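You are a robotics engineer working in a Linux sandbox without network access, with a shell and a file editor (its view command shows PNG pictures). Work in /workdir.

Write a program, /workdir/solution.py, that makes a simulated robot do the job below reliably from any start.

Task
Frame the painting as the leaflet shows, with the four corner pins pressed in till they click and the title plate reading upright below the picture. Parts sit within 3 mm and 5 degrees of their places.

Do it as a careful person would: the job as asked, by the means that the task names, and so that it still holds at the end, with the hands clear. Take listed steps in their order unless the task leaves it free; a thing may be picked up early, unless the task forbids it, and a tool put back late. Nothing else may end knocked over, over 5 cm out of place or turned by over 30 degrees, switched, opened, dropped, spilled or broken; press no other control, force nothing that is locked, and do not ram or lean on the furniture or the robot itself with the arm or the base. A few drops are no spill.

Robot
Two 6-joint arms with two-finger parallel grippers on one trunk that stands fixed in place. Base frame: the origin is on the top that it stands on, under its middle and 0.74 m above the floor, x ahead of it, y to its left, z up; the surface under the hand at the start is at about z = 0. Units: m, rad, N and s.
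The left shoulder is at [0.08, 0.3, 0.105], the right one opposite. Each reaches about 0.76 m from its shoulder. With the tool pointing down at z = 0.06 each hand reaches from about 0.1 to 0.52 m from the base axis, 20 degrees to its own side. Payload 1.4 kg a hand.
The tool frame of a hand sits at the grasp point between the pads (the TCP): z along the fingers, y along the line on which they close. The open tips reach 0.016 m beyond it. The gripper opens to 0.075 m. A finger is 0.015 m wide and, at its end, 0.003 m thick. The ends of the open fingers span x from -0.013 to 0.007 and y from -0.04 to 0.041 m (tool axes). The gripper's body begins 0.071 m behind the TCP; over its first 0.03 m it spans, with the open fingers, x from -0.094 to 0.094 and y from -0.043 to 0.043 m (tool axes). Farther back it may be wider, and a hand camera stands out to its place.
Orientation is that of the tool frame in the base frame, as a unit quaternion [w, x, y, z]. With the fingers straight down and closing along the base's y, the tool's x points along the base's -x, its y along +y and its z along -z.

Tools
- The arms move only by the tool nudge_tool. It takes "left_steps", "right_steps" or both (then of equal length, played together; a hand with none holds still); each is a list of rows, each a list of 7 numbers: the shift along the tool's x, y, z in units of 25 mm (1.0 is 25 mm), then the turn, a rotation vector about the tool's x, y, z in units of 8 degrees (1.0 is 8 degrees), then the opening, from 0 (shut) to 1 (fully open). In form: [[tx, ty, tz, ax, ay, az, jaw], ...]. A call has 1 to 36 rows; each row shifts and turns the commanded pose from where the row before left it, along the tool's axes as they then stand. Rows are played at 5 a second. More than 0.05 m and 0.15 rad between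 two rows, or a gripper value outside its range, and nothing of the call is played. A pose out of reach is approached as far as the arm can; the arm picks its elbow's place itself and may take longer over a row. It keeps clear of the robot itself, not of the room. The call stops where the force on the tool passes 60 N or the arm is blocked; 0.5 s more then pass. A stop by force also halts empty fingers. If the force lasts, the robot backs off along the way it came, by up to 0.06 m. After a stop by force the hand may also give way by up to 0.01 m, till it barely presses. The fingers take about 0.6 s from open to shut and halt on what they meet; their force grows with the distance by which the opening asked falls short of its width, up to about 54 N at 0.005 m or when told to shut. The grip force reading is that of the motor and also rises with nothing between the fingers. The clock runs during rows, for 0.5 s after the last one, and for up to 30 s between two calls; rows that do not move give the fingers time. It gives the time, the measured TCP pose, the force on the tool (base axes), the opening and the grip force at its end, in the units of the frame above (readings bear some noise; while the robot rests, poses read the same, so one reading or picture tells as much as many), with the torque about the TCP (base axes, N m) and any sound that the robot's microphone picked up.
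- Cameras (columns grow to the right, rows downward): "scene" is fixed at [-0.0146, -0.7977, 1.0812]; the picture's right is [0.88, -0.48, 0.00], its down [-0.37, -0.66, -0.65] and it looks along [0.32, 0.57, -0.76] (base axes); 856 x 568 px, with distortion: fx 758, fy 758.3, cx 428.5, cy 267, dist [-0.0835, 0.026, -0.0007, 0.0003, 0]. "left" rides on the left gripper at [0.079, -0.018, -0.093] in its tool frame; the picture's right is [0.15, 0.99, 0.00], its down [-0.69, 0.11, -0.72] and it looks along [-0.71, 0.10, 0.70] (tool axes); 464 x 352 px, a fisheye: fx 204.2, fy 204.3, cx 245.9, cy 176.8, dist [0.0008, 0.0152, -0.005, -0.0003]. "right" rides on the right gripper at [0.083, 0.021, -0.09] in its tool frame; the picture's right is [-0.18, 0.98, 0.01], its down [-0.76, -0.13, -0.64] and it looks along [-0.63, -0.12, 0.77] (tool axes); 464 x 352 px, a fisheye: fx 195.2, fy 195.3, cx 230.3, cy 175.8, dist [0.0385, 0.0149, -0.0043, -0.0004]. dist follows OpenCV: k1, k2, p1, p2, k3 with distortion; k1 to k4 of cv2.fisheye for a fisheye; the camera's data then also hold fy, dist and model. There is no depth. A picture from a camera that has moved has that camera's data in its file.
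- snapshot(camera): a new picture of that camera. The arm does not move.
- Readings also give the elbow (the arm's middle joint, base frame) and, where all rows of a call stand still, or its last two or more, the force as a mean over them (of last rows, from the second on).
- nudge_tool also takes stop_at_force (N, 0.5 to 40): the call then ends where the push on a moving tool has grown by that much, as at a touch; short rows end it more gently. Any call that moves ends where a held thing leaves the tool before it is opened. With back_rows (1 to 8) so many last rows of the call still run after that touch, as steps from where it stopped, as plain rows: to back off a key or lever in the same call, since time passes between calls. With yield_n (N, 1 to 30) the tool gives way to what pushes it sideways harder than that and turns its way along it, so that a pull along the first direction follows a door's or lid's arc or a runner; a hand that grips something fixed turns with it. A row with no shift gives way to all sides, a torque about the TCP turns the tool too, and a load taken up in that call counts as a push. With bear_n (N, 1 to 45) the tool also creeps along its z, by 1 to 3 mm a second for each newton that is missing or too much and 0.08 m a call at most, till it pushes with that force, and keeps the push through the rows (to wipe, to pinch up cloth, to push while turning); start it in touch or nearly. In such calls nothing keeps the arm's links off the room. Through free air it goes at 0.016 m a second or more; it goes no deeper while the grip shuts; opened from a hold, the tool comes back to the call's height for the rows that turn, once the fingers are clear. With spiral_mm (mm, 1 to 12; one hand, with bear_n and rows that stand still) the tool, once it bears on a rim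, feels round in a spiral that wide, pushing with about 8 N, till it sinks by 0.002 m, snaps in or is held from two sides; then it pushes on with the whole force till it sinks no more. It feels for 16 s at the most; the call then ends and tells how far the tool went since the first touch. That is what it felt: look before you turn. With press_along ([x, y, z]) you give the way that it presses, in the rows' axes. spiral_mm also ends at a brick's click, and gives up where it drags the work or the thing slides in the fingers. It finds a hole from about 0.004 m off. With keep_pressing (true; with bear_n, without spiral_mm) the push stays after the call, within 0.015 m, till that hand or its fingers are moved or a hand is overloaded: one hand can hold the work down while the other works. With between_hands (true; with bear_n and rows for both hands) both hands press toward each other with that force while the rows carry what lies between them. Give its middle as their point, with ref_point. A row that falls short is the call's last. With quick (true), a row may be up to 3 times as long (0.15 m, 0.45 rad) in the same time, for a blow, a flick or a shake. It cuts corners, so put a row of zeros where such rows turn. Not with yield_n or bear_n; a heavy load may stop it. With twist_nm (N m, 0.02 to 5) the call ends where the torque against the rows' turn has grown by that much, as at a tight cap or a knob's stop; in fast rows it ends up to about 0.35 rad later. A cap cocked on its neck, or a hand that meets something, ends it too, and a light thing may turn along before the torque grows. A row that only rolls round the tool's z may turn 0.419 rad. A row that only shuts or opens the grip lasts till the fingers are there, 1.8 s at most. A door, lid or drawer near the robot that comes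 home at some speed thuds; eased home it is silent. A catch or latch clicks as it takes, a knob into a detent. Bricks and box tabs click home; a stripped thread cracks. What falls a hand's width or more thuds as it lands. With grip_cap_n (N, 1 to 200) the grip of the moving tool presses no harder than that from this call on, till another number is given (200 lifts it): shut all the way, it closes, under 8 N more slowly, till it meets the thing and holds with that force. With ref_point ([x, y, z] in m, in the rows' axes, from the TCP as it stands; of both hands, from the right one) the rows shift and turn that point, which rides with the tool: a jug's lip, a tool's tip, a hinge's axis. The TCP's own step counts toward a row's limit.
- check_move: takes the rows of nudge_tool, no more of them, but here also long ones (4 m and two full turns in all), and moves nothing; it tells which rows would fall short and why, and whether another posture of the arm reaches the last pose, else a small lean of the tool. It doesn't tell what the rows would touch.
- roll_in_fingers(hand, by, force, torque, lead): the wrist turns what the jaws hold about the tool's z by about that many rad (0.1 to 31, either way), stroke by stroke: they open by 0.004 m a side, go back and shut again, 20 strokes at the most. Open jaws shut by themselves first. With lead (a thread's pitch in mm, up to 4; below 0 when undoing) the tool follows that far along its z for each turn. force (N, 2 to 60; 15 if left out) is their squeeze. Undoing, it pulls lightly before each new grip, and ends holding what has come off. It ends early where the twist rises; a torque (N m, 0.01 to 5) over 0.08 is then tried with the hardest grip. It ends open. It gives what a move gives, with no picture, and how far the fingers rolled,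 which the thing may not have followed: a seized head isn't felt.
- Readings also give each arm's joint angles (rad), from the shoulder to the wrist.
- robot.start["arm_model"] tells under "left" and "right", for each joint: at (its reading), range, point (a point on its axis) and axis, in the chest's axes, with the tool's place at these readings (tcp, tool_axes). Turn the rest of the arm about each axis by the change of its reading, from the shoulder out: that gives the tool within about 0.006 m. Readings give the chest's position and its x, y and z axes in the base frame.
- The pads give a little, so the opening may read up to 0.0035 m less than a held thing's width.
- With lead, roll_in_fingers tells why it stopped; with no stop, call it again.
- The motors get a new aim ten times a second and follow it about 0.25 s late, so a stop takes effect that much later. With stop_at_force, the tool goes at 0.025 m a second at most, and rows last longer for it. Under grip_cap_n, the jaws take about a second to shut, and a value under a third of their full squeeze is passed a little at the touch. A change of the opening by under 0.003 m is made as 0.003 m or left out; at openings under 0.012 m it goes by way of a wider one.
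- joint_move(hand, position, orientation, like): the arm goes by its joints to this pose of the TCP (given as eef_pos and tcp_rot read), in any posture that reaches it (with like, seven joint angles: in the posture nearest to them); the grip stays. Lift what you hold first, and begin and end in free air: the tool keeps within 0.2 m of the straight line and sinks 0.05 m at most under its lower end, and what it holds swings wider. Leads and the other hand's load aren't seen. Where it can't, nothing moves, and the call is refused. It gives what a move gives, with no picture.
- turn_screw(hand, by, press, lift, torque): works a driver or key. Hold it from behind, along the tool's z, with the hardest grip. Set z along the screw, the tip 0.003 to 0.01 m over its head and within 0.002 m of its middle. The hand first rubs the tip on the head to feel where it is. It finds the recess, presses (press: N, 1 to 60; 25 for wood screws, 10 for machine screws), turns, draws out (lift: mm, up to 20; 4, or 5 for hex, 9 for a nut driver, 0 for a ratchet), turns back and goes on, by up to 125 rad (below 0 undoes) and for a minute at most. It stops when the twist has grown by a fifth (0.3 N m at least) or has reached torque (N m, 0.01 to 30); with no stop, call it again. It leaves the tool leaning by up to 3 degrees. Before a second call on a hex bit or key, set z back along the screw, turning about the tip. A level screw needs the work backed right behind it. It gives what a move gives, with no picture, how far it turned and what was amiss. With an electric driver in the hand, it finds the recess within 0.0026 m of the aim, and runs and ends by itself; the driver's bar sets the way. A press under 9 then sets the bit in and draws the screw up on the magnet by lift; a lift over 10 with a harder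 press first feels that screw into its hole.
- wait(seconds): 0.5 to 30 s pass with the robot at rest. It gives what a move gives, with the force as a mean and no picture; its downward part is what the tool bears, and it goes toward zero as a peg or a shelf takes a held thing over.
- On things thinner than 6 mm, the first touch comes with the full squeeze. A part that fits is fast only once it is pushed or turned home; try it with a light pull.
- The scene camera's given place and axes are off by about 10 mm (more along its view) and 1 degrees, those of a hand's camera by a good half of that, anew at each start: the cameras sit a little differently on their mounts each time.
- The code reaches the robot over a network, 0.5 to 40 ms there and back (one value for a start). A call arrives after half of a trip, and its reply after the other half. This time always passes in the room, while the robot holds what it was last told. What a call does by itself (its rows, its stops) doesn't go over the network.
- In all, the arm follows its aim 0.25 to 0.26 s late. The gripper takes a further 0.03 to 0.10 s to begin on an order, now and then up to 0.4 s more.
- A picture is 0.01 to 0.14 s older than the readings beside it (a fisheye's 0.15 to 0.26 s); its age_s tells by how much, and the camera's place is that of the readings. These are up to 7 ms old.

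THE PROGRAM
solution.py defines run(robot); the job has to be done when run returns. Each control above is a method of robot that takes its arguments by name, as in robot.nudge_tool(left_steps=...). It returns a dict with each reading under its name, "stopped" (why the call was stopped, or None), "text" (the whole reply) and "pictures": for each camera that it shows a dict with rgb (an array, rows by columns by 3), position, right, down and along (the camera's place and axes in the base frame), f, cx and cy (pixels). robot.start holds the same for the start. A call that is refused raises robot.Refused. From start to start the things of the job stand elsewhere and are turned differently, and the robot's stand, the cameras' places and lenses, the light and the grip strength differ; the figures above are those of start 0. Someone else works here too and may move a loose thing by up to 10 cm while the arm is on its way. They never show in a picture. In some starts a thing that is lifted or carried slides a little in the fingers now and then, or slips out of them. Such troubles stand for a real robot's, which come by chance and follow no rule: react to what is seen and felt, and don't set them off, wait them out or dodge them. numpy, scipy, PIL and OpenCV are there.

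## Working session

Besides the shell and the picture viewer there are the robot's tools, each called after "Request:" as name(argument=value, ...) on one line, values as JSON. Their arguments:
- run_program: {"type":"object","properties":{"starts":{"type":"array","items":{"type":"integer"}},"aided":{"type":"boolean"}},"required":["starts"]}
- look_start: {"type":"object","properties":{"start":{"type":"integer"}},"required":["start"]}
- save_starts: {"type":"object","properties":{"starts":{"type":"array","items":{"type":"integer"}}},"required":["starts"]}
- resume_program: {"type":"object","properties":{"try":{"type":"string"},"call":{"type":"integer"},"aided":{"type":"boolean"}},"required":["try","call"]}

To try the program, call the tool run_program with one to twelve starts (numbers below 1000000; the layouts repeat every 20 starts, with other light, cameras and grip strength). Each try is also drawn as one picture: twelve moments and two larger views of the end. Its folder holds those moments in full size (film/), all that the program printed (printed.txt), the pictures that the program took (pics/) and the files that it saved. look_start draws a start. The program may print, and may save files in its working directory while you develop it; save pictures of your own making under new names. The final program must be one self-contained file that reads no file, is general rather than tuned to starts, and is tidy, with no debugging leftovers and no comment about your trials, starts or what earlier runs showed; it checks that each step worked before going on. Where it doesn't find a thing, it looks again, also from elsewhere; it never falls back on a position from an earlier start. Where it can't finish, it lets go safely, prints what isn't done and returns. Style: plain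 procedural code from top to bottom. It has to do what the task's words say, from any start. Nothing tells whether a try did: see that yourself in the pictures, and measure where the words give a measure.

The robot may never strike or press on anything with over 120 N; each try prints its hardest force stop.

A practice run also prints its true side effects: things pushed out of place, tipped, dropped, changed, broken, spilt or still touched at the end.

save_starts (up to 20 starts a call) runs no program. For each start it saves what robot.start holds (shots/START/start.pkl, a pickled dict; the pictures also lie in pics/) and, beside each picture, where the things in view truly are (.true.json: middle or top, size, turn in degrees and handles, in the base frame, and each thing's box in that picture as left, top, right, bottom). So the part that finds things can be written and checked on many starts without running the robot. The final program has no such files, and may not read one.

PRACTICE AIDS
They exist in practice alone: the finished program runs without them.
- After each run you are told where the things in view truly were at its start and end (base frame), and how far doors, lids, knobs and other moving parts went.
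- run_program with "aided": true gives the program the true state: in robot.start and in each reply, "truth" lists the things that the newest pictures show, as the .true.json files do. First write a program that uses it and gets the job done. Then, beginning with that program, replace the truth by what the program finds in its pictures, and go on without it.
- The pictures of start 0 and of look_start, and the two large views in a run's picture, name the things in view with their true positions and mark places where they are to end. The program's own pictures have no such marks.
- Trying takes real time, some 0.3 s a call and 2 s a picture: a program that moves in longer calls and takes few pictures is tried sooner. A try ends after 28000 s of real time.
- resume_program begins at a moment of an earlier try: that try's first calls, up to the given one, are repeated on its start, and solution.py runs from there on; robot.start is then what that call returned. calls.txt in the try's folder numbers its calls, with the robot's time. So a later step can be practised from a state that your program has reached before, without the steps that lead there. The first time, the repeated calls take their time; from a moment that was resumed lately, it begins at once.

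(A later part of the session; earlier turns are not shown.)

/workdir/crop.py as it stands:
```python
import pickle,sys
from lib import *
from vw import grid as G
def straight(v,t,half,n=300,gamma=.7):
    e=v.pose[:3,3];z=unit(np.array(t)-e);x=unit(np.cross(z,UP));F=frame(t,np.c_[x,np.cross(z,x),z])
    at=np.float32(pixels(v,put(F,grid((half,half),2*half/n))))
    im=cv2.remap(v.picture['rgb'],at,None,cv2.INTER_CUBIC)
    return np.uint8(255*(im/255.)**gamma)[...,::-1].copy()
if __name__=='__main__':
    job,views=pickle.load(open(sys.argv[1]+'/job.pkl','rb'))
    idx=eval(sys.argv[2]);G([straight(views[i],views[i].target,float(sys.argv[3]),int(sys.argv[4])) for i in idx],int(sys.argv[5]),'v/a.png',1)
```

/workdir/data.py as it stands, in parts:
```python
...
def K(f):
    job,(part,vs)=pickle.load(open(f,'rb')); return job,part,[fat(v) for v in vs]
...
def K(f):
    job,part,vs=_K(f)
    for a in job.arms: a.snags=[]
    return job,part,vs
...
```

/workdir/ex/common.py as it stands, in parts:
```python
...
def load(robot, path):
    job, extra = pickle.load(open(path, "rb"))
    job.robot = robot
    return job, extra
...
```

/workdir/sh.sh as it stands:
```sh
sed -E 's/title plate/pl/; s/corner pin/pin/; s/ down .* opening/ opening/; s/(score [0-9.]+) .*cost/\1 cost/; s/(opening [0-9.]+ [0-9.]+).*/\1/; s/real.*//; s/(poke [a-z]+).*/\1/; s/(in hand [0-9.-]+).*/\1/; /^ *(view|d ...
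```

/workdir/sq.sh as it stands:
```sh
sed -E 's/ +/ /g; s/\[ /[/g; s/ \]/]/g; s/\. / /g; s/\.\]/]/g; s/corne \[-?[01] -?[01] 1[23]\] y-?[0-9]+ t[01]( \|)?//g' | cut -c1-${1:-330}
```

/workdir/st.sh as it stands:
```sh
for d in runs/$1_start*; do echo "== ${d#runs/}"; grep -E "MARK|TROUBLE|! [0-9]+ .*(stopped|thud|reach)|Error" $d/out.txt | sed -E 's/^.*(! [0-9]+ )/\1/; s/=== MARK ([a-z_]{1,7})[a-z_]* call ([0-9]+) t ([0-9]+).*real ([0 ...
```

Request:
run_program(starts=[411,412,413,414,415,416,417,418,419,420])

```text
start 411: the program ran to its end; ended at 2033 s after 864 calls; force stops 0; side effects: none; picture: runs/075_start411/film.png
truly, at the start (base frame, m): drilled frame rail middle [0.349, 0.335, 0.008], turned 7.0 degrees; long frame rail middle [0.349, 0.402, 0.008], turned 8.0 degrees; short frame rail middle [0.2, -0.083, 0.008], turned 156.0 degrees; short frame rail middle [0.5, -0.159, 0.008], turned 160.0 degrees; title plate middle [0.398, 0.483, 0.007], turned -110.0 degrees; corner pin middle [0.44, -0.322, 0.007], turned 40.0 degrees; corner pin middle [0.344, -0.123, 0.007], turned 52.0 degrees; corner pin middle [0.458, -0.088, 0.007], turned -160.0 degrees; corner pin middle [0.349, -0.326, 0.007], turned -168.0 degrees; mounted painting middle [0.346, 0.102, 0.005], turned -88.0 degrees; framing board middle [0.346, 0.102, 0.012], turned -88.0 degrees; framing leaflet middle [0.616, 0.111, 0.128], turned -88.0 degrees
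truly, at the end (base frame, m): drilled frame rail middle [0.244, 0.099, 0.017], turned -88.0 degrees; long frame rail middle [0.448, 0.106, 0.017], turned -88.0 degrees; short frame rail middle [0.351, -0.029, 0.017], turned -178.0 degrees; short frame rail middle [0.342, 0.234, 0.017], turned 2.0 degrees; title plate middle [0.244, 0.098, 0.026], turned -88.0 degrees; corner pin middle [0.249, -0.033, 0.02], turned 119.0 degrees; corner pin middle [0.443, 0.238, 0.02], turned -174.0 degrees; corner pin middle [0.453, -0.026, 0.02], turned -62.0 degrees; corner pin middle [0.239, 0.23, 0.02], turned -114.0 degrees; mounted painting middle [0.346, 0.102, 0.005], turned -88.0 degrees; framing board middle [0.346, 0.102, 0.012], turned -88.0 degrees; framing leaflet middle [0.616, 0.111, 0.128], turned -88.0 degrees

start 412: the program ran to its end; ended at 1848 s after 843 calls; force stops 0; side effects: none; picture: runs/075_start412/film.png
truly, at the start (base frame, m): drilled frame rail middle [0.251, 0.166, 0.007], turned 178.0 degrees; long frame rail middle [0.481, 0.232, 0.007], turned 157.0 degrees; short frame rail middle [0.339, -0.257, 0.007], turned 175.0 degrees; short frame rail middle [0.276, -0.294, 0.007], turned 172.0 degrees; title plate middle [0.362, 0.41, 0.002], turned 168.0 degrees; corner pin middle [0.191, -0.328, 0.006], turned 93.0 degrees; corner pin middle [0.235, -0.428, 0.006], turned -11.0 degrees; corner pin middle [0.18, -0.398, 0.006], turned 149.0 degrees; corner pin middle [0.282, -0.195, 0.006], turned -97.0 degrees; framing board middle [0.35, -0.032, 0.011], turned -93.0 degrees; mounted painting middle [0.35, -0.032, 0.004], turned -93.0 degrees; framing leaflet middle [0.614, -0.045, 0.12], turned -93.0 degrees
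truly, at the end (base frame, m): drilled frame rail middle [0.253, -0.027, 0.015], turned 87.0 degrees; long frame rail middle [0.45, -0.036, 0.015], turned 87.0 degrees; short frame rail middle [0.357, 0.096, 0.015], turned 177.0 degrees; short frame rail middle [0.345, -0.159, 0.015], turned 177.0 degrees; title plate middle [0.253, -0.027, 0.025], turned -93.0 degrees; corner pin middle [0.258, 0.101, 0.018], turned 167.0 degrees; corner pin middle [0.246, -0.155, 0.018], turned -163.0 degrees; corner pin middle [0.456, 0.091, 0.018], turned -95.0 degrees; corner pin middle [0.444, -0.164, 0.018], turned -36.0 degrees; framing board middle [0.351, -0.032, 0.011], turned -93.0 degrees; mounted painting middle [0.351, -0.032, 0.004], turned -93.0 degrees

start 413: the program ran to its end; ended at 2357 s after 1039 calls; force stops 0; side effects: none; picture: runs/075_start413/film.png
truly, at the start (base frame, m): drilled frame rail middle [0.41, 0.274, 0.004], turned 172.0 degrees; long frame rail middle [0.396, 0.23, 0.004], turned 174.0 degrees; short frame rail middle [0.357, -0.191, 0.004], turned 173.0 degrees; short frame rail middle [0.31, -0.305, 0.004], turned -8.0 degrees; title plate middle [0.381, 0.383, 0.003], turned -88.0 degrees; corner pin middle [0.501, -0.408, -0.001], turned -171.0 degrees; corner pin middle [0.26, -0.43, -0.001], turned 154.0 degrees; corner pin middle [0.212, -0.359, 0.003], turned 135.0 degrees; corner pin middle [0.46, -0.342, 0.003], turned -39.0 degrees; framing board middle [0.387, -0.006, 0.007], turned -97.0 degrees; mounted painting middle [0.387, -0.006, 0.001], turned -97.0 degrees; framing leaflet middle [0.652, -0.03, 0.119], turned -96.0 degrees
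truly, at the end (base frame, m): drilled frame rail middle [0.293, 0.008, 0.012], turned 83.0 degrees; long frame rail middle [0.484, -0.016, 0.012], turned 83.0 degrees; short frame rail middle [0.373, -0.128, 0.012], turned 173.0 degrees; short frame rail middle [0.404, 0.118, 0.012], turned -7.0 degrees; title plate middle [0.294, 0.008, 0.021], turned -96.0 degrees; corner pin middle [0.468, -0.14, 0.015], turned -41.0 degrees; corner pin middle [0.278, -0.116, 0.015], turned 148.0 degrees; corner pin middle [0.499, 0.106, 0.015], turned 94.0 degrees; corner pin middle [0.308, 0.13, 0.015], turned -173.0 degrees; framing board middle [0.387, -0.006, 0.007], turned -97.0 degrees; mounted painting middle [0.388, -0.005, 0.001], turned -97.0 degrees

start 414: the program ran to its end; ended at 2056 s after 866 calls; force stops 0; side effects: none; picture: runs/075_start414/film.png
truly, at the start (base frame, m): drilled frame rail middle [0.33, 0.34, 0.009], turned 179.0 degrees; long frame rail middle [0.407, 0.446, 0.009], turned -5.0 degrees; short frame rail middle [0.365, -0.059, 0.009], turned 175.0 degrees; short frame rail middle [0.41, -0.16, 0.009], turned 1.0 degrees; title plate middle [0.502, 0.485, 0.008], turned -175.0 degrees; corner pin middle [0.312, -0.097, 0.008], turned 105.0 degrees; corner pin middle [0.224, -0.16, 0.008], turned -52.0 degrees; corner pin middle [0.429, -0.252, 0.008], turned -95.0 degrees; corner pin middle [0.203, -0.106, 0.008], turned -115.0 degrees; mounted painting middle [0.383, 0.155, 0.006], turned -95.0 degrees; framing board middle [0.383, 0.155, 0.013], turned -95.0 degrees; framing leaflet middle [0.646, 0.133, 0.127], turned -95.0 degrees
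truly, at the end (base frame, m): drilled frame rail middle [0.283, 0.163, 0.018], turned 85.0 degrees; long frame rail middle [0.483, 0.147, 0.018], turned 85.0 degrees; short frame rail middle [0.372, 0.026, 0.018], turned 175.0 degrees; short frame rail middle [0.394, 0.284, 0.018], turned -5.0 degrees; title plate middle [0.283, 0.162, 0.027], turned -95.0 degrees; corner pin middle [0.494, 0.276, 0.021], turned 103.0 degrees; corner pin middle [0.273, 0.034, 0.021], turned 144.0 degrees; corner pin middle [0.472, 0.018, 0.021], turned -67.0 degrees; corner pin middle [0.294, 0.292, 0.021], turned 143.0 degrees; mounted painting middle [0.383, 0.155, 0.006], turned -95.0 degrees; framing board middle [0.383, 0.155, 0.013], turned -95.0 degrees; framing leaflet middle [0.646, 0.133, 0.127], turned -95.0 degrees

start 415: the program ran to its end; ended at 1556 s after 714 calls; force stops 0; side effects: none; picture: runs/075_start415/film.png
truly, at the start (base frame, m): drilled frame rail middle [0.502, 0.576, 0.008], turned -5.0 degrees; long frame rail middle [0.429, 0.517, 0.008], turned 176.0 degrees; short frame rail middle [0.398, 0.076, 0.008], turned 171.0 degrees; short frame rail middle [0.22, -0.12, 0.007], turned 143.0 degrees; title plate middle [0.432, 0.476, 0.008], turned 3.0 degrees; corner pin middle [0.524, 0.116, 0.008], turned 173.0 degrees; corner pin middle [0.557, 0.047, 0.008], turned 5.0 degrees; corner pin middle [0.429, -0.117, 0.008], turned -153.0 degrees; corner pin middle [0.24, 0.098, 0.008], turned -141.0 degrees; mounted painting middle [0.412, 0.297, 0.006], turned -94.0 degrees; framing board middle [0.412, 0.297, 0.012], turned -94.0 degrees
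truly, at the end (base frame, m): drilled frame rail middle [0.316, 0.304, 0.017], turned 86.0 degrees; long frame rail middle [0.513, 0.289, 0.017], turned 86.0 degrees; short frame rail middle [0.424, 0.424, 0.017], turned 176.0 degrees; short frame rail middle [0.404, 0.17, 0.017], turned 176.0 degrees; title plate middle [0.316, 0.304, 0.026], turned -93.0 degrees; corner pin middle [0.522, 0.416, 0.02], turned -174.0 degrees; corner pin middle [0.326, 0.431, 0.02], turned 174.0 degrees; corner pin middle [0.502, 0.162, 0.02], turned -112.0 degrees; corner pin middle [0.306, 0.177, 0.02], turned -156.0 degrees; mounted painting middle [0.414, 0.297, 0.006], turned -94.0 degrees; framing board middle [0.412, 0.297, 0.012], turned -94.0 degrees; framing leaflet middle [0.675, 0.276, 0.124], turned -94.0 degrees

start 416: the program ran to its end; ended at 1942 s after 758 calls; force stops 0; side effects: none; picture: runs/075_start416/film.png
truly, at the start (base frame, m): drilled frame rail middle [0.476, 0.31, 0.006], turned 180.0 degrees; long frame rail middle [0.375, 0.231, 0.006], turned -178.0 degrees; short frame rail middle [0.396, -0.248, 0.006], turned -180.0 degrees; short frame rail middle [0.442, -0.318, 0.006], turned 3.0 degrees; title plate middle [0.343, 0.361, 0.008], turned 148.0 degrees; corner pin middle [0.276, -0.328, 0.005], turned -36.0 degrees; corner pin middle [0.529, -0.183, 0.005], turned 106.0 degrees; corner pin middle [0.655, -0.403, 0.002], turned -170.0 degrees; corner pin middle [0.318, -0.438, 0.005], turned -17.0 degrees; framing board middle [0.407, -0.017, 0.01], turned -85.0 degrees; mounted painting middle [0.407, -0.017, 0.004], turned -85.0 degrees; framing leaflet middle [0.67, 0.004, 0.119], turned -85.0 degrees
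truly, at the end (base frame, m): drilled frame rail middle [0.308, -0.025, 0.015], turned 95.0 degrees; long frame rail middle [0.509, -0.008, 0.015], turned 95.0 degrees; short frame rail middle [0.419, -0.147, 0.015], turned -175.0 degrees; short frame rail middle [0.398, 0.113, 0.015], turned 5.0 degrees; title plate middle [0.343, 0.361, 0.008], turned 147.0 degrees; corner pin middle [0.318, -0.155, 0.018], turned 143.0 degrees; corner pin middle [0.297, 0.105, 0.018], turned 158.0 degrees; corner pin middle [0.721, -0.783, 0.002], turned -171.0 degrees; corner pin middle [0.498, 0.121, 0.018], turned 135.0 degrees; framing board middle [0.408, -0.017, 0.01], turned -85.0 degrees; mounted painting middle [0.408, -0.017, 0.004], turned -85.0 degrees
Stopped: the corner pin lies where no hand can get at it. Not in place: title plate, corner pin.

start 417: the program ran to its end; ended at 1970 s after 877 calls; force stops 0; side effects: none; picture: runs/075_start417/film.png
truly, at the start (base frame, m): drilled frame rail middle [0.335, 0.403, 0.007], turned -179.0 degrees; long frame rail middle [0.35, 0.323, 0.007], turned 2.0 degrees; short frame rail middle [0.209, -0.139, 0.007], turned 10.0 degrees; short frame rail middle [0.439, -0.195, 0.007], turned 6.0 degrees; title plate middle [0.447, 0.45, 0.007], turned 6.0 degrees; corner pin middle [0.223, -0.25, 0.007], turned 111.0 degrees; corner pin middle [0.508, -0.271, 0.007], turned 13.0 degrees; corner pin middle [0.318, -0.33, 0.003], turned 86.0 degrees; corner pin middle [0.451, -0.305, 0.007], turned -20.0 degrees; mounted painting middle [0.361, 0.102, 0.005], turned -87.0 degrees; framing board middle [0.361, 0.102, 0.011], turned -87.0 degrees; framing leaflet middle [0.624, 0.115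, 0.119], turned -87.0 degrees
truly, at the end (base frame, m): drilled frame rail middle [0.263, 0.099, 0.016], turned 93.0 degrees; long frame rail middle [0.46, 0.107, 0.016], turned -88.0 degrees; short frame rail middle [0.367, -0.024, 0.016], turned 2.0 degrees; short frame rail middle [0.356, 0.23, 0.016], turned -178.0 degrees; title plate middle [0.262, 0.099, 0.025], turned -87.0 degrees; corner pin middle [0.257, 0.226, 0.019], turned -90.0 degrees; corner pin middle [0.268, -0.029, 0.019], turned -160.0 degrees; corner pin middle [0.454, 0.235, 0.02], turned 97.0 degrees; corner pin middle [0.465, -0.02, 0.019], turned 6.0 degrees; mounted painting middle [0.361, 0.103, 0.005], turned -87.0 degrees; framing board middle [0.36, 0.102, 0.011], turned -87.0 degrees; framing leaflet middle [0.624, 0.115, 0.119], turned -87.0 degrees

start 418: the program ran to its end; ended at 1521 s after 685 calls; force stops 0; side effects: none; picture: runs/075_start418/film.png
truly, at the start (base frame, m): drilled frame rail middle [0.381, 0.27, 0.011], turned -5.0 degrees; long frame rail middle [0.371, 0.197, 0.011], turned 177.0 degrees; short frame rail middle [0.242, -0.231, 0.011], turned 6.0 degrees; short frame rail middle [0.344, -0.3, 0.011], turned 175.0 degrees; title plate middle [0.349, 0.367, 0.011], turned -66.0 degrees; corner pin middle [0.168, -0.344, 0.007], turned -172.0 degrees; corner pin middle [0.393, -0.239, 0.011], turned -61.0 degrees; corner pin middle [0.495, -0.091, 0.011], turned 72.0 degrees; corner pin middle [0.222, -0.426, 0.011], turned -130.0 degrees; framing board middle [0.359, -0.019, 0.015], turned -93.0 degrees; mounted painting middle [0.359, -0.019, 0.009], turned -93.0 degrees; framing leaflet middle [0.623, -0.034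, 0.126], turned -93.0 degrees
truly, at the end (base frame, m): drilled frame rail middle [0.263, -0.014, 0.02], turned -93.0 degrees; long frame rail middle [0.456, -0.024, 0.02], turned 87.0 degrees; short frame rail middle [0.353, -0.143, 0.02], turned -3.0 degrees; short frame rail middle [0.367, 0.106, 0.02], turned 177.0 degrees; title plate middle [0.263, -0.015, 0.029], turned -94.0 degrees; corner pin middle [0.45, -0.149, 0.023], turned -172.0 degrees; corner pin middle [0.257, -0.138, 0.023], turned -169.0 degrees; corner pin middle [0.27, 0.111, 0.023], turned 167.0 degrees; framing board middle [0.36, -0.019, 0.015], turned -93.0 degrees; mounted painting middle [0.36, -0.019, 0.009], turned -93.0 degrees

start 419: the program ran to its end; ended at 4043 s after 2264 calls; force stops 1, the hardest at 61 N; side effects: none; picture: runs/075_start419/film.png
truly, at the start (base frame, m): drilled frame rail middle [0.216, 0.16, 0.008], turned -174.0 degrees; long frame rail middle [0.351, 0.268, 0.008], turned 5.0 degrees; short frame rail middle [0.462, -0.272, 0.008], turned 89.0 degrees; short frame rail middle [0.497, -0.441, 0.008], turned -174.0 degrees; title plate middle [0.32, 0.373, 0.007], turned -119.0 degrees; corner pin middle [0.175, -0.148, 0.007], turned -119.0 degrees; corner pin middle [0.318, -0.23, 0.007], turned 155.0 degrees; corner pin middle [0.171, -0.463, 0.007], turned 123.0 degrees; corner pin middle [0.413, -0.212, 0.007], turned -23.0 degrees; framing board middle [0.309, -0.033, 0.012], turned -86.0 degrees; mounted painting middle [0.309, -0.033, 0.005], turned -86.0 degrees; framing leaflet middle [0.572, -0.015, 0.122], turned -86.0 degrees
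truly, at the end (base frame, m): drilled frame rail middle [0.209, -0.038, 0.017], turned 94.0 degrees; long frame rail middle [0.413, -0.024, 0.017], turned -86.0 degrees; short frame rail middle [0.302, 0.101, 0.016], turned 4.0 degrees; short frame rail middle [0.32, -0.164, 0.017], turned -176.0 degrees; title plate middle [0.323, 0.374, 0.007], turned -118.0 degrees; corner pin middle [0.219, -0.171, 0.037], turned -156.0 degrees; corner pin middle [0.405, 0.108, 0.019], turned 158.0 degrees; corner pin middle [0.361, -0.586, 0.003], turned -166.0 degrees; corner pin middle [0.2, 0.094, 0.019], turned -21.0 degrees; framing board middle [0.316, -0.032, 0.012], turned -86.0 degrees; mounted painting middle [0.312, -0.031, 0.005], turned -86.0 degrees
Stopped: the right arm has no free way. Not in place: title plate, corner pin, corner pin.

start 420: the program ran to its end; ended at 13464 s after 3700 calls; force stops 0; side effects: none; picture: runs/075_start420/film.png
truly, at the start (base frame, m): drilled frame rail middle [0.45, 0.224, 0.018], turned -147.0 degrees; long frame rail middle [0.326, 0.284, 0.012], turned -177.0 degrees; short frame rail middle [0.409, -0.163, 0.012], turned -178.0 degrees; short frame rail middle [0.238, -0.25, 0.012], turned -176.0 degrees; title plate middle [0.517, 0.223, 0.011], turned -162.0 degrees; corner pin middle [0.609, -0.214, 0.008], turned -179.0 degrees; corner pin middle [0.333, -0.391, 0.008], turned -36.0 degrees; corner pin middle [0.558, -0.347, 0.012], turned 175.0 degrees; corner pin middle [0.474, -0.374, 0.008], turned 55.0 degrees; mounted painting middle [0.403, 0.045, 0.01], turned -88.0 degrees; framing board middle [0.403, 0.045, 0.016], turned -88.0 degrees; framing leaflet middle [0.672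, 0.054, 0.132], turned -89.0 degrees
truly, at the end (base frame, m): drilled frame rail middle [0.484, 0.301, 0.012], turned -99.0 degrees; long frame rail middle [0.257, 0.265, 0.012], turned -172.0 degrees; short frame rail middle [0.377, -0.183, 0.012], turned -173.0 degrees; short frame rail middle [0.219, -0.281, 0.012], turned 179.0 degrees; title plate middle [0.234, 0.351, 0.01], turned -136.0 degrees; corner pin middle [0.633, -0.289, 0.008], turned -87.0 degrees; corner pin middle [0.312, -0.419, 0.008], turned 55.0 degrees; corner pin middle [0.394, -0.437, 0.008], turned -178.0 degrees; corner pin middle [0.528, -0.412, 0.008], turned -171.0 degrees; framing board middle [0.352, 0.024, 0.016], turned -83.0 degrees; mounted painting middle [0.335, 0.003, 0.01], turned -77.0 degrees
Stopped: the long rail could not be picked up. Not in place: long rail, long rail, short rail, short rail, title plate, corner pin, corner pin, corner pin, corner pin.
```

```bash
cd /workdir && cp -r src src_075 && bash st.sh 075 | cut -c1-900
```

```text
== 075_start411
calibra@43;survey@66;tidy_up@170;sort_lo@175;build_f@482;set_pin@560;set_pin@670;set_pin@746;set_pin@821;set_pla@861;withdra@864;
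t 2032.6 real 2177 cpu 317
== 075_start412
calibra@43;survey@65;tidy_up@119;sort_lo@125;build_f@404;set_pin@498;set_pin@622;set_pin@696;set_pin@768;set_pla@840;withdra@843;
t 1848.2 real 1974 cpu 193
== 075_start413
calibra@43;survey@67;tidy_up@148;sort_lo@153;T:long rail does not lie along the canvas;build_f@375;build_f@604;set_pin@756;set_pin@853;set_pin@923;set_pin@991;set_pla@1036;withdra@1039;
t 2357.4 real 2254 cpu 268
== 075_start414
calibra@43;survey@65;! 111 (left hand): the held thing left the tool;T:long rail slipped out of the fingers;tidy_up@113;tidy_up@124;sort_lo@133;build_f@457;set_pin@537;set_pin@642;set_pin@745;set_pin@816;set_pla@863;withdra@866;
t 2055.7 real 2161 cpu 269
== 075_start415
calibra@43;survey@68;tidy_up@101;sort_lo@106;build_f@368;set_pin@438;set_pin@513;set_pin@582;set_pin@650;set_pla@711;withdra@714;
t 1555.6 real 1677 cpu 183
== 075_start416
calibra@43;survey@65;tidy_up@125;sort_lo@130;build_f@454;set_pin@532;set_pin@630;set_pin@704;T:corner pin lies where no hand can get at it;set_pin@708;T:corner pin lies where no hand can get at it;set_pin@711;T:corner pin lies where no hand can get at it;set_pin@716;T:corner pin lies where no hand can get at it;set_pin@719;T:corner pin lies where no hand can get at it;set_pin@722;T:corner pin lies where no hand can get at it;set_pin@725;T:corner pin lies where no hand can get at it;set_pin@728;T:corner pin lies where no hand can get at it;set_pin@731;T:corner pin lies where no hand can get at it;set_pin@733;T:corner pin lies where no hand can get at it;set_pin@738;T:corner pin lies where no hand can get at it;set_pin@741;T:corner pin lies where no hand can get at it;set_pin@744;T:corner pin lies where no hand can get at it;set_pin@749;T:corner pin lies where no hand can get at it;set_pin
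t 1942.3 real 1925 cpu 318
Stopped: the corner pin lies where no hand can get at it. Not in place: title plate, corner pin.
== 075_start417
calibra@45;survey@70;tidy_up@103;sort_lo@108;! 199 (right hand): the held thing left the tool;T:corner pin slipped out of the fingers;build_f@202;build_f@440;set_pin@535;set_pin@638;set_pin@735;set_pin@831;set_pla@874;withdra@877;
t 1969.6 real 2110 cpu 228
== 075_start418
calibra@43;survey@65;tidy_up@101;sort_lo@106;build_f@328;set_pin@400;set_pin@487;set_pin@549;set_pin@636;set_pla@682;withdra@685;
t 1521.2 real 1586 cpu 176
== 075_start419
calibra@43;survey@64;tidy_up@185;sort_lo@191;build_f@487;set_pin@556;set_pin@642;! 664 {'right hand out of reach, approached as far as the arm can': "row 2 (row 2: the arm;! 665 {'right hand out of reach, approached as far as the arm can': "row 1 (row 1: the arm;! 666 {'right hand out of reach, approached as far as the arm can': "row 1 (row 1: the arm;! 667 {'right hand out of reach, approached as far as the arm can': "row 1 (row 1: the arm;! 668 {'right hand out of reach, approached as far as the arm can': "row 1 (row 1: the arm;! 669 {'right hand out of reach, approached as far as the arm can': "row 1 (row 1: the arm;! 798 {'right hand out of reach, approached as far as the arm can': "row 3 (row 3: the arm;! 800 {'right hand out of reach, approached as far as the arm can': "row 1 (row 1: the arm;! 801 {'right hand out of reach, approached as far as the arm can': "row 1 (row 1: the arm;
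t 4042.8 real 4770 cpu 454
Stopped: the right arm has no free way. Not in place: title plate, corner pin, corner pin.
== 075_start420
calibra@43;survey@67;tidy_up@341;calibra@383;sort_lo@388;T:long rail could not be picked up;build_f@624;T:long rail could not be picked up;build_f@842;T:long rail could not be picked up;build_f@999;T:long rail could not be picked up;build_f@1265;T:long rail could not be picked up;build_f@1504;T:long rail could not be picked up;build_f@1896;T:long rail could not be picked up;build_f@2094;T:long rail could not be picked up;build_f@2297;T:long rail could not be picked up;build_f@2513;T:long rail could not be picked up;build_f@2703;T:long rail could not be picked up;build_f@2893;T:long rail could not be picked up;build_f@3095;T:long rail could not be picked up;build_f@3299;! 3387 {'left hand out of reach, approached as far as the arm can': 'row 9 (row 9: joint 4;T:long rail could not be picked up;build_f@3495;! 3632 {'left hand out of reach, approached as far as the arm can': 'row 9 (row 9: 
t 13463.6 real 14943 cpu 7342
Stopped: the long rail could not be picked up. Not in place: long rail, long rail, short rail, short rail, title plate, corner pin, corner pin, corner pin, corner pin.
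```

```bash
cd /workdir && sed -n 1,75p runs/075_start420/out.txt | bash sq.sh 150
```

```text
calibrated 20 0.9478 [1 0.5 0.6 0.6 0.5 0.7] [True, True]
=== MARK calibrate call 43 t 87.8 real 92 cpu 16
=== MARK survey call 67 t 155.5 real 208 cpu 37
clear long rail [-0.181 0.056 0.015] True 0.8 None
 poke left [-0.12 0.23 -0.97] [-0.88 -0.48 0] [0.2 -0.7 -3.1] [6.57 -1.98 0.09]
clear long rail [-0.203 0.054 0.015] True 0.8 None
 poke left [0.19 0.04 -0.98] [0.95 0.23 0.19] [-2.8 1.4 -0.1] [-5.41 0.3 -0.62]
clear long rail [-0.188 0.069 0.015] True 1.0 None
 poke left [0 0 -1] [-0.88 -0.47 0] [-0.4 0.1 -1.6] [6.54 -2.26 0.26]
clear long rail [-0.205 0.056 0.013] True 0.9 None
 poke left [0.66 0.18 -0.73] [0.72 -0.44 0.54] [1 -0.3 2.7] [-8.22 -3.17 1.43]
clear long rail [-0.204 0.073 0.013] True 0.9 None
 poke left [0.48 0.49 -0.73] [0.84 -0.02 0.54] [2.8 -0.1 3.5] [6.43 1.12 1.69]
clear long rail [-0.208 0.068 0.013] True 1.0 None
 poke left [0.48 0.49 -0.73] [0.84 -0.02 0.54] [0.9 -1.4 3.5] [6.47 1.45 0.62]
clear long rail [-0.206 0.06 0.013] True 0.9 None
 poke left [0.19 0.04 -0.98] [0.95 0.23 0.19] [-1.1 0.2 -0.3] [-4.82 0.43 0.1]
 not at its place long rail 0.19
clear long rail [-0.181 0.052 0.013] True 0.9 None
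 poke left [0 0 -1] [-0.89 -0.46 0] [0.9 -1.9 -0.6] [6.27 -2.21 -0.06]
 not at its place long rail 0.22
clear long rail [-0.204 0.054 0.01] True 1.1 None
 poke left [-0.25 0.27 -0.93] [-0.63 0.68 0.37] [0.1 0.8 1.1] [-2.89 2.06 -0.16]
clear long rail [-0.21 0.078 0.009] True 1.4 None
 poke left [0.49 0.48 -0.73] [0.84 -0.03 0.54] [0.3 0.3 6.9] [8.78 1.7 1.81]
clear long rail [-0.208 0.075 0.009] True 1.2 None
 poke left [0.49 0.48 -0.73] [0.84 -0.03 0.54] [1.1 -2.2 5.8] [5.94 1.68 -0.14]
clear long rail [-0.209 0.067 0.009] True 1.3 None
 poke left [0.49 0.48 -0.73] [0.84 -0.03 0.54] [-0.2 -1.2 7] [6.05 1.63 1.01]
clear long rail [-0.209 0.058 0.009] True 1.2 None
 poke left [-0.13 0.14 -0.98] [-0.66 0.72 0.19] [-3.7 0.6 0.1] [-3.92 3.03 0.02]
clear long rail [-0.214 0.063 0.01] True 1.2 None
 poke left [0.37 0.07 -0.93] [-0.91 -0.18 -0.37] [0.4 0.8 -1.1] [-3.93 -0.25 -0.71]
clear long rail [-0.216 0.077 0.01] True 1.2 None
 poke left [0.19 0.04 -0.98] [0.96 0.19 0.19] [-0 -4.2 -1.3] [-0.43 2.54 -0.53]
 not at its place long rail 0.06
clear long rail [-0.177 0.057 0.01] True 1.1 None
 poke left [-0.07 0.37 -0.93] [0.18 -0.91 -0.37] [-1.3 1.8 -3] [5.31 -1.12 -0.77]
=== MARK tidy_up call 341 t 1221.3 real 1854 cpu 760
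calibrated 20 0.9479 [0.6 0.5 0.6 0.5 0.7 0.6] [True, True]
=== MARK calibrate call 383 t 1308.7 real 1913 cpu 774
drilled [0.03, 0.01]
=== MARK sort_long_rails call 388 t 1329.4 real 1923 cpu 776
 creep [0.7 0.1 0] 4.7 7
clear long rail [-0.196 0.05 0.013] True 0.9 None
 poke left [0 0 -1] [-0.89 -0.45 0] [0.2 -2.4 -2.7] [4.91 -2.48 -0.71]
 not at its place long rail 0.19
clear corner pin [0.391 0.14 -0.001] False 3.6 10.0
take corner pin right score 0.9 [-0.05 -0.54 -0.09] [-0 -0.1 0.28] cost 10.0 [0.26 -0.01 -0.97]
 down [0.37 -0.17 -1.42] [-0.21 -0.02 -0.05] 2 0.0 opening 0.0144 0.0154 [-0.9 -0.2 -1.83] [-0.02 -0.39 -0.28]
 in hand 0.85 [0.77 -0.3 0.29] [-0.01 0.89 -0.15] 0.0144
 creep [0.1 -0 -0.3] 4.4 4
clear corner pin [0.262 0.204 -0.005] False 5.1 10.6
 not at its place corner pin -1.14
 creep [-0.2 -5.3 0.7] 7.8 78
take corner pin right score 0.92 [-84.32 14.49 2.61] [0.1 22.58 -84.73] cost 10.6 [0.26 0.01 -0.97]
plan long rail [-0.214 0.115 0.009] None
 poke left [0.5 0.47 -0.73] [0.84 -0.06 0.54] [1.1 -0.9 4.2] [7.34 1.31 0.79]
plan long rail [-0.213 0.114 0.01] None
 poke left [0.5 0.47 -0.73] [0.84 -0.06 0.54] [0.7 -1.7 3.5] [7.17 0.82 1.57]
plan long rail [-0.21 0.113 0.009] None
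 poke left [0.5 0.47 -0.73] [0.84 -0.06 0.54] [0.4 -1.4 5.1] [7.18 1.61 0.41]
plan long rail [-0.211 0.116 0.009] None
 poke left [-0.36 0.41 -0.84] [-0.55 0.63 0.54] [-1.7 -0.4 3.9] [3.99 -1.97 0.48]
plan long rail [-0.215 0.104 0.009] None
 poke left [0.5 0.47 -0.73] [0.84 -0.06 0.54] [1.2 -0.1 4.3] [7.17 1.12 1.98]
plan long rail [-0.209 0.097 0.009] None
 poke left [0.5 0.47 -0.73] [0.84 -0.06 0.54] [-0.5 0 3.4] [6.78 1.12 0.5]
plan long rail [-0.206 0.091 0.008] None
 poke left [0.5 0.47 -0.73] [0.84 -0.06 0.54] [0.7 -0.6 4.2] [6.13 1.21 0.79]
 not at its place long rail 0.49
plan long rail [-0.196 0.061 0.009] None
 poke left [-0.13 0.14 -0.98] [-0.65 0.74 0.19] [-3.2 0.1 0.8] [-2.98 1.99 -0.25]
plan long rail [-0.203 0.079 0.009] None
 poke left [-0.16 0.11 -0.98] [-0.81 0.56 0.19] [-1 -0.2 1.3] [-3.25 1.25 -0.29]
```

View /workdir/runs/075_start420/pics/000_scene.png

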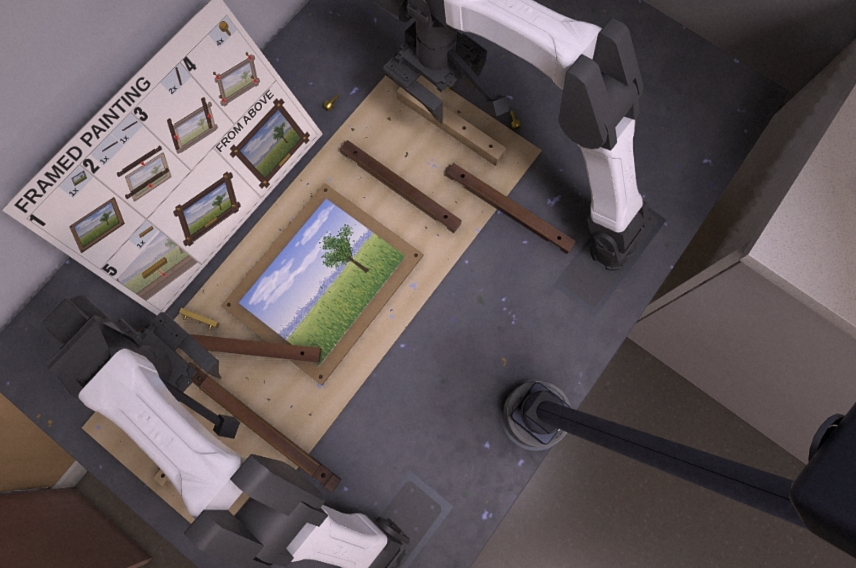

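```bash
cd /workdir && cat > t99.py <<'E'
from data import *
import json
for s in (0,20,40,60,80,100,120,140,160,1000):
    for t in json.load(open(glob.glob(f"shots/{s}/pics/*scene.true.json")[0])):
        if "drilled" in t["name"]: print(s,{k:v for k,v in t.items() if k in("centre","yaw","tilt")})
ims=[]
for run in ("075_start420","072_start320"):
    n=0
    for f in sorted(glob.glob(f"runs/{run}/k*again.pkl")):
        job,part,vs=K(f)
        if part.kind=="long":
            v=vs[0]; print(run,part.pose[:3,3],part.pose[:3,2]); n+=1
            ims.append(cv2.resize(np.uint8(255*(v.picture['rgb']/255)**.6)[...,::-1],None,fx=1.6,fy=1.6,interpolation=cv2.INTER_CUBIC))
            if n==(3 if "420" in run else 1): break
cv2.imwrite('v/a.png',np.vstack([np.hstack(ims[:2]),np.hstack(ims[2:4])]))
E
python3 t99.py
```

```text
Traceback (most recent call last):
  File "/workdir/t99.py", line 5, in <module>
    if "drilled" in t["name"]: print(s,{k:v for k,v in t.items() if k in("centre","yaw","tilt")})
                    ~^^^^^^^^
TypeError: string indices must be integers, not 'str'
```

View /workdir/v/a.png

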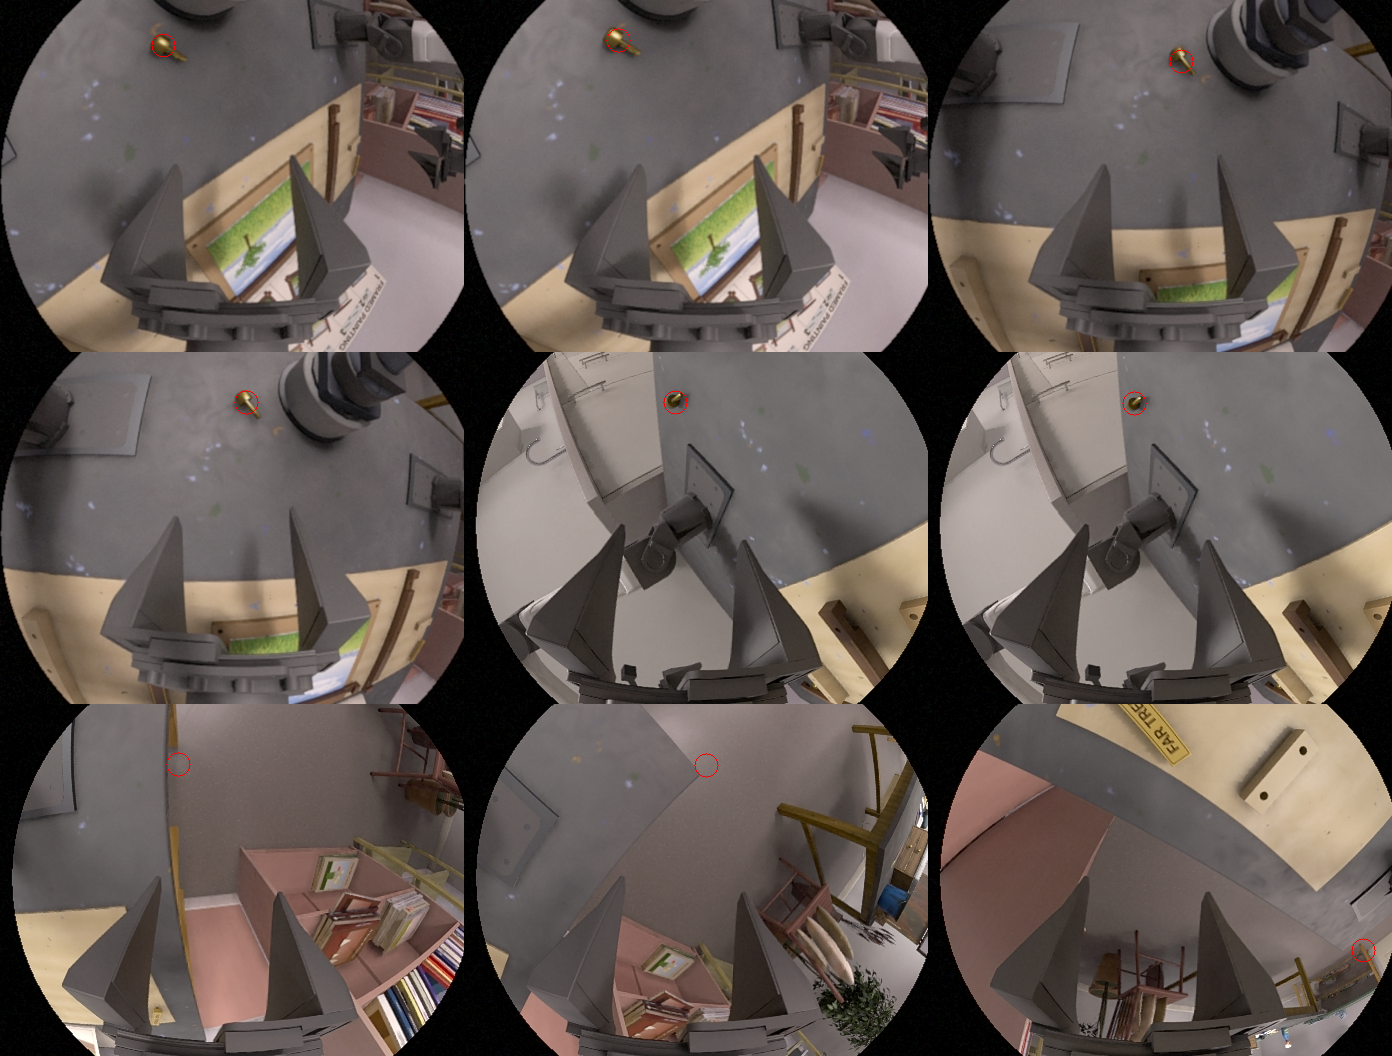

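```bash
cd /workdir && rm v/a.png; sed -i 's/for t in json.load(open(glob.glob(f"shots\/{s}\/pics\/\*scene.true.json")\[0\])):/for t in next(v for v in json.load(open(glob.glob(f"shots\/{s}\/pics\/*scene.true.json")[0])).values() if isinstance(v,list)):/' t99.py && python3 t99.py
```

```text
0 {'centre': [0.42, 0.071, 0.024], 'yaw': 4.0, 'tilt': 0}
20 {'centre': [0.468, -0.065, 0.027], 'yaw': -73.0, 'tilt': 1}
40 {'centre': [0.421, 0.211, 0.012], 'yaw': -171.0, 'tilt': 0}
60 {'centre': [0.428, 0.081, 0.024], 'yaw': -178.0, 'tilt': 0}
80 {'centre': [0.428, 0.235, 0.012], 'yaw': -165.0, 'tilt': 0}
100 {'centre': [0.436, 0.099, 0.024], 'yaw': 139.0, 'tilt': 0}
120 {'centre': [0.428, 0.043, 0.024], 'yaw': -2.0, 'tilt': 0}
140 {'centre': [0.513, -0.016, 0.022], 'yaw': 75.0, 'tilt': 174}
160 {'centre': [0.417, 0.27, 0.024], 'yaw': 180.0, 'tilt': 74}
1000 {'centre': [0.533, 0.106, 0.017], 'yaw': -75.0, 'tilt': 40}
075_start420 [0.451 0.227 0.028] [-0.001 -0.073 -0.997]
075_start420 [0.451 0.225 0.03 ] [-0.036 -0.024 -0.999]
075_start420 [0.448 0.247 0.03 ] [-0.035 -0.025 -0.999]
072_start320 [0.52  0.121 0.011] [ 0.145 -0.005  0.989]
```

View /workdir/v/a.png

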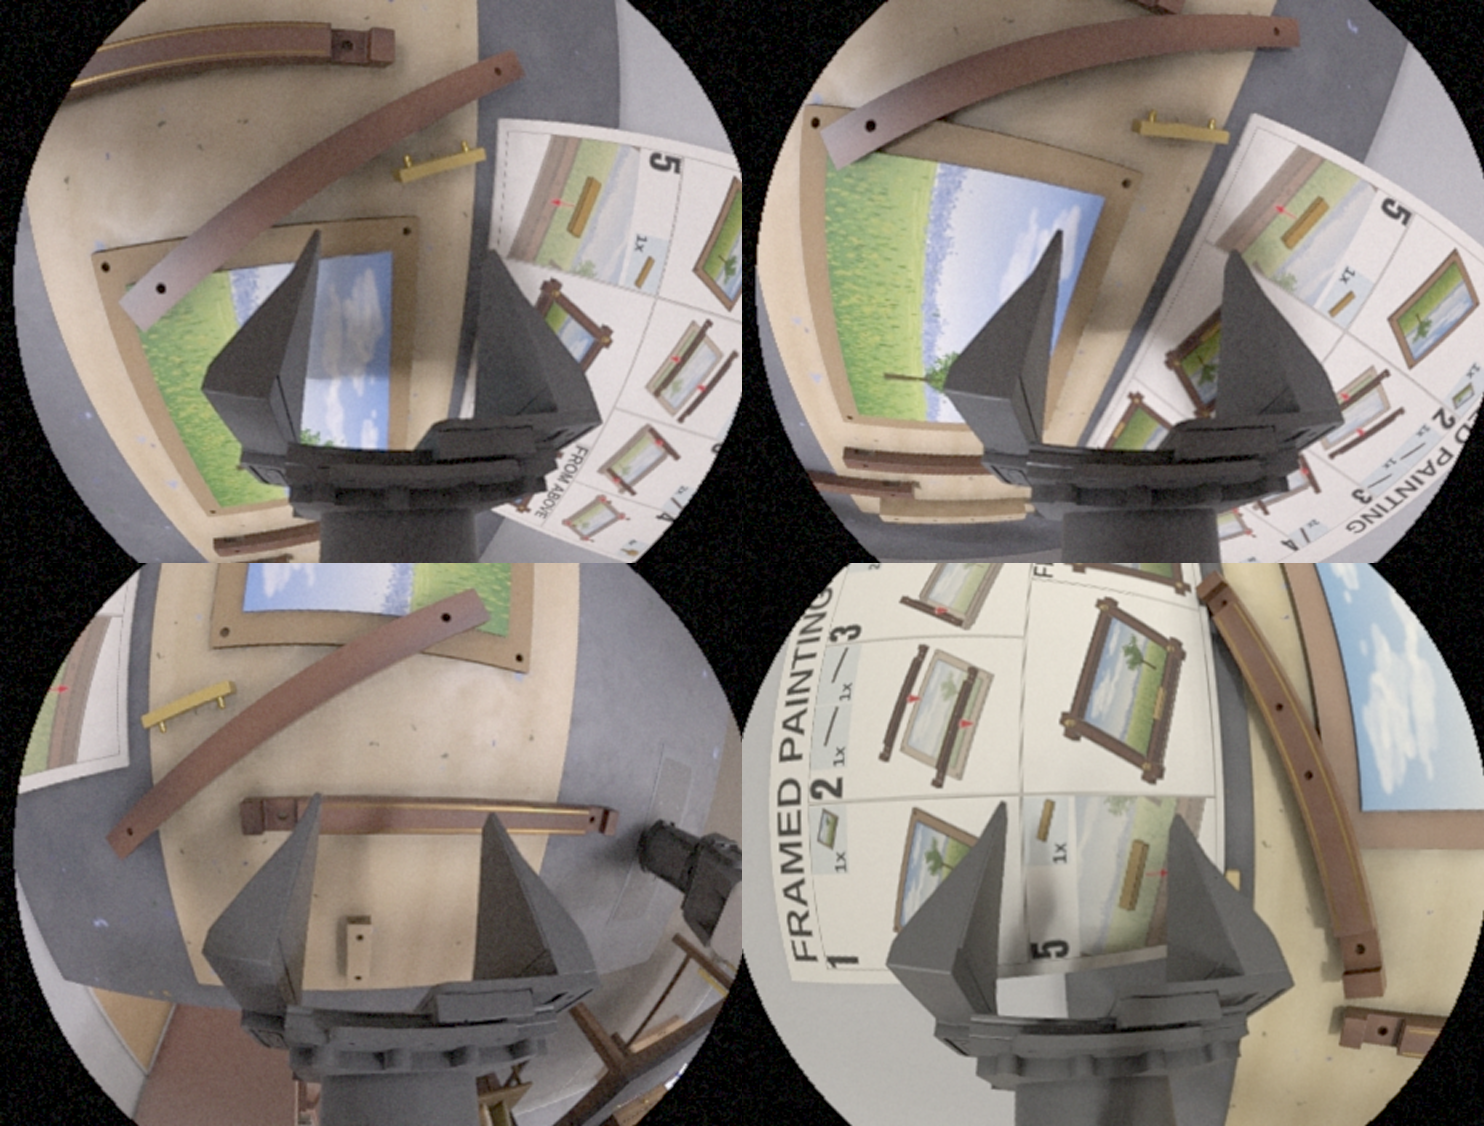

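```bash
cd /workdir && grep -n "set_pin call 642" runs/075_start419/out.txt; awk '/set_pin call 642/{f=1} f' runs/075_start419/out.txt | sed -E 's/right hand out of reach, approached as far as the arm can/OOR/' | bash sq.sh 230 | head -34; grep -E "TROUBLE|force" runs/075_start419/out.txt | cut -c1-150 | uniq -c | head; echo; sed -n 1,24p runs/075_start416/out.txt | bash sh.sh
```

```text
104:=== MARK set_pin call 642 t 1486.3 real 1659 cpu 264
=== MARK set_pin call 642 t 1486.3 real 1659 cpu 264
plan corner pin [0.542 0.033 -0.005] (4.9, True)
take corner pin right score 0.89 [-0.5 0.15 -0.52] [-0.59 -0.02 -0.8] cost 4.9 [-0.21 -0.55 -0.81]
 down [0.08 0.98 0.21] [0.18 -0.12 0.15] 1 0.0 opening 0.0154 0.0163 [1.53 0.81 -0.05] [0.17 0.57 0.17]
 in hand 0.74 [-1.72 -0.13 -0.38] [-0.01 0.32 -0.02] 0.0154
 ! 664 {'OOR': "row 2 (row 2: the arm would meet the robot's body; short by 0.005 m and 0.0 rad)"} None
 ! 665 {'OOR': "row 1 (row 1: the arm would meet the robot's body; short by 0.004 m and 0.0 rad)"} None
 ! 666 {'OOR': "row 1 (row 1: the arm would meet the robot's body; short by 0.004 m and 0.0 rad)"} None
 ! 667 {'OOR': "row 1 (row 1: the arm would meet the robot's body; short by 0.004 m and 0.0 rad)"} None
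 ! 668 {'OOR': "row 1 (row 1: the arm would meet the robot's body; short by 0.004 m and 0.0 rad)"} None
 ! 669 {'OOR': "row 1 (row 1: the arm would meet the robot's body; short by 0.004 m and 0.0 rad)"} None
 view right [] [1 -4 17] view left [[-0.9, 0.6, 2.0]] [-12 3 11] view left [[-1.6, 0.4, 1.7]] [-12 -4 10] view left [[-0.4, -0.3, 1.1]] [-12 17 15] sight 0.91 [0.85 2.29 49.61] [0.98 -1.04 0.29] change [0.44 0.68 -2.28] [0.09 -1.2
 dip 13 [0.3 0 20.9] 0.4 1 ->[0.3 0 20.9]1o[-3.4 0.1 18.7]0[-2.4 -0.4 17.5]2[-0.8 0.1 17.1]0o[-4 0.5 15.3]0
 view right [] [1 -4 15] view left [[-1.1, 0.3, 1.2]] [-17 5 10] view left [[-0.0, -0.6, 1.2]] [-13 20 11] sight 0.91 [0.05 -1.58 32.84] [1.71 0.53 0.83] change [-0.51 0.99 0.41] [-0.06 1.38 -0.19]
 dip 13 [-0.4 0.9 9.2] 0.5 0 ->[-0.4 0.9 9.2]0o[-4.1 1.1 7.7]0
 view right [] [1 -4 15] view left [[-0.6, 0.1, 1.0]] [-16 7 8] view left [[0.6, -0.8, 1.3]] [-3 18 7] sight 0.92 [-0.71 -3.66 33.37] [0.22 -0.92 0.95] change [0.79 -0.51 0.04] [0.02 -1 0.05]
 dip 13 [-3.4 1.3 10.9] 0.3 -1 ->[-3.4 1.3 10.9]-1o[-4.6 0.1 10.9]0
 view right [] [0 -4 15] view left [[-1.2, 0.9, 1.5]] [-14 1 7] view left [[0.8, 0.8, 2.0]] [-14 15 13] sight 0.88 [1.33 -3.77 31.74] [1.24 -0.35 1.57] change [0.04 0.16 0.03] [-0.03 -0.09 -0.1]
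 dip 13 [-3.5 -0.6 9.2] 0.4 -1 ->[-3.5 -0.6 9.2]-1o[-4.2 -0.7 7.5]1
 view right [] [1 -4 15] view left [[-0.6, 0.7, 1.4]] [-11 2 6] view left [[-0.9, 1.3, 0.5]] [-4 14 9] sight 0.91 [2.1 -4.94 31.97] [0.23 -0.26 1.66] change [0.18 -0.41 -0.12] [0.06 -0.76 0.14]
 dip 13 [-5.3 -0.9 9.5] 0.1 0 ->[-4.9 1.1 14.2]-3 ! 798 {'OOR': "row 3 (row 3: the arm would meet the robot's body; short by 0.003 m and 0.0 rad)"} None

 ! 800 {'OOR': "row 1 (row 1: the arm would meet the robot's body; short by 0.006 m and 0.0 rad)"} None
 ! 801 {'OOR': "row 1 (row 1: the arm would meet the robot's body; short by 0.004 m and 0.0 rad)"} None
 ! 802 {'OOR': "row 1 (row 1: the arm would meet the robot's body; short by 0.004 m and 0.0 rad)"} None
 view right [] [1 -4 15] view left [[-0.2, 1.0, 1.5]] [-15 6 7] view left [[-1.1, -0.4, 0.6]] [-17 -2 10] view left [[0.4, 0.0, 1.2]] [-9 14 9] sight 0.92 [0.98 -5.52 36.27] [0.58 -0.01 1.59] change [0.09 0.16 0.11] [-0.13 0.38 -0
 dip 13 [-5.4 0.4 13.8] 0.2 1 -> ! 824 {'OOR': "row 2 (row 2: the arm would meet the robot's body; short by 0.003 m and 0.0 rad)"} None
[-5.4 0.4 13.8]2 ! 825 {'OOR': "row 1 (row 1: the arm would meet the robot's body; short by 0.015 m and 0.0 rad)"} None

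 ! 827 {'OOR': "row 1 (row 1: the arm would meet the robot's body; short by 0.006 m and 0.0 rad)"} None
 ! 828 {'OOR': "row 1 (row 1: the arm would meet the robot's body; short by 0.004 m and 0.0 rad)"} None
 ! 829 {'OOR': "row 1 (row 1: the arm would meet the robot's body; short by 0.004 m and 0.0 rad)"} None
 view right [] [1 -4 15] view left [[-1.4, -0.9, 0.4]] [-15 -5 9] view left [[-0.4, 1.2, 2.0]] [-14 7 10] sight 0.85 [1.55 -4.93 35.89] [0.22 1.37 1.49] change [-0.65 0.58 -0.26] [0.12 1.38 0.34]
 dip 13 [-4.9 0.3 13.4] 0.5 1 ->[-4.9 0.3 13.4]1
      5 TROUBLE the corner pin does not go into its hole
      1 [-7.2 -5.4 10.4]-1   ! 2222 {'right hand out of reach, approached as far as the arm can': "row 3 (row 3: the arm would meet the robot's body; short by
     12 TROUBLE the right arm has no free way

calibrated 20 0.9863 [0.5 0.5 0.6 0.5 0.5 0.5] [True, True];
 calibrate call 43 t 90.8 ;
 survey call 65 t 151.9 ; not at its place pin 0.0; creep [1.7 -9.8 0.1] 6.3 115; creep [3.1 -6.8 0.4] 4.5 3;clear pin [0.777 0.258 -0.004] True [] None;clear pin [0.171 0.114 -0.001] True 1.6 7.6;take pin right score 0.86 cost 7.6 [0.3 0.08 -0.95]; opening 0.0155 0.016; in hand 0.69; creep [10.6 1 -1.8] 4.4 4;clear pin [0.302 -0.159 -0.001] False 1.2 7.3;take pin right score 0.87 cost 7.3 [-0 -0 -1]; opening 0.0155 0.016; in hand 0.86; creep [-1 9.9 -0.2] 4.8 14;
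 tidy_up call 125 t 310.8 ;drilled [1.99, 0.0];
 sort_long_rails call 130 t 325.3 ; not at its place pin 0.0; creep [0.4 -1 1.1] 6.9 98; not at its place pin 0.0; creep [-2.2 5.9 -0.3] 9.9 480;
```

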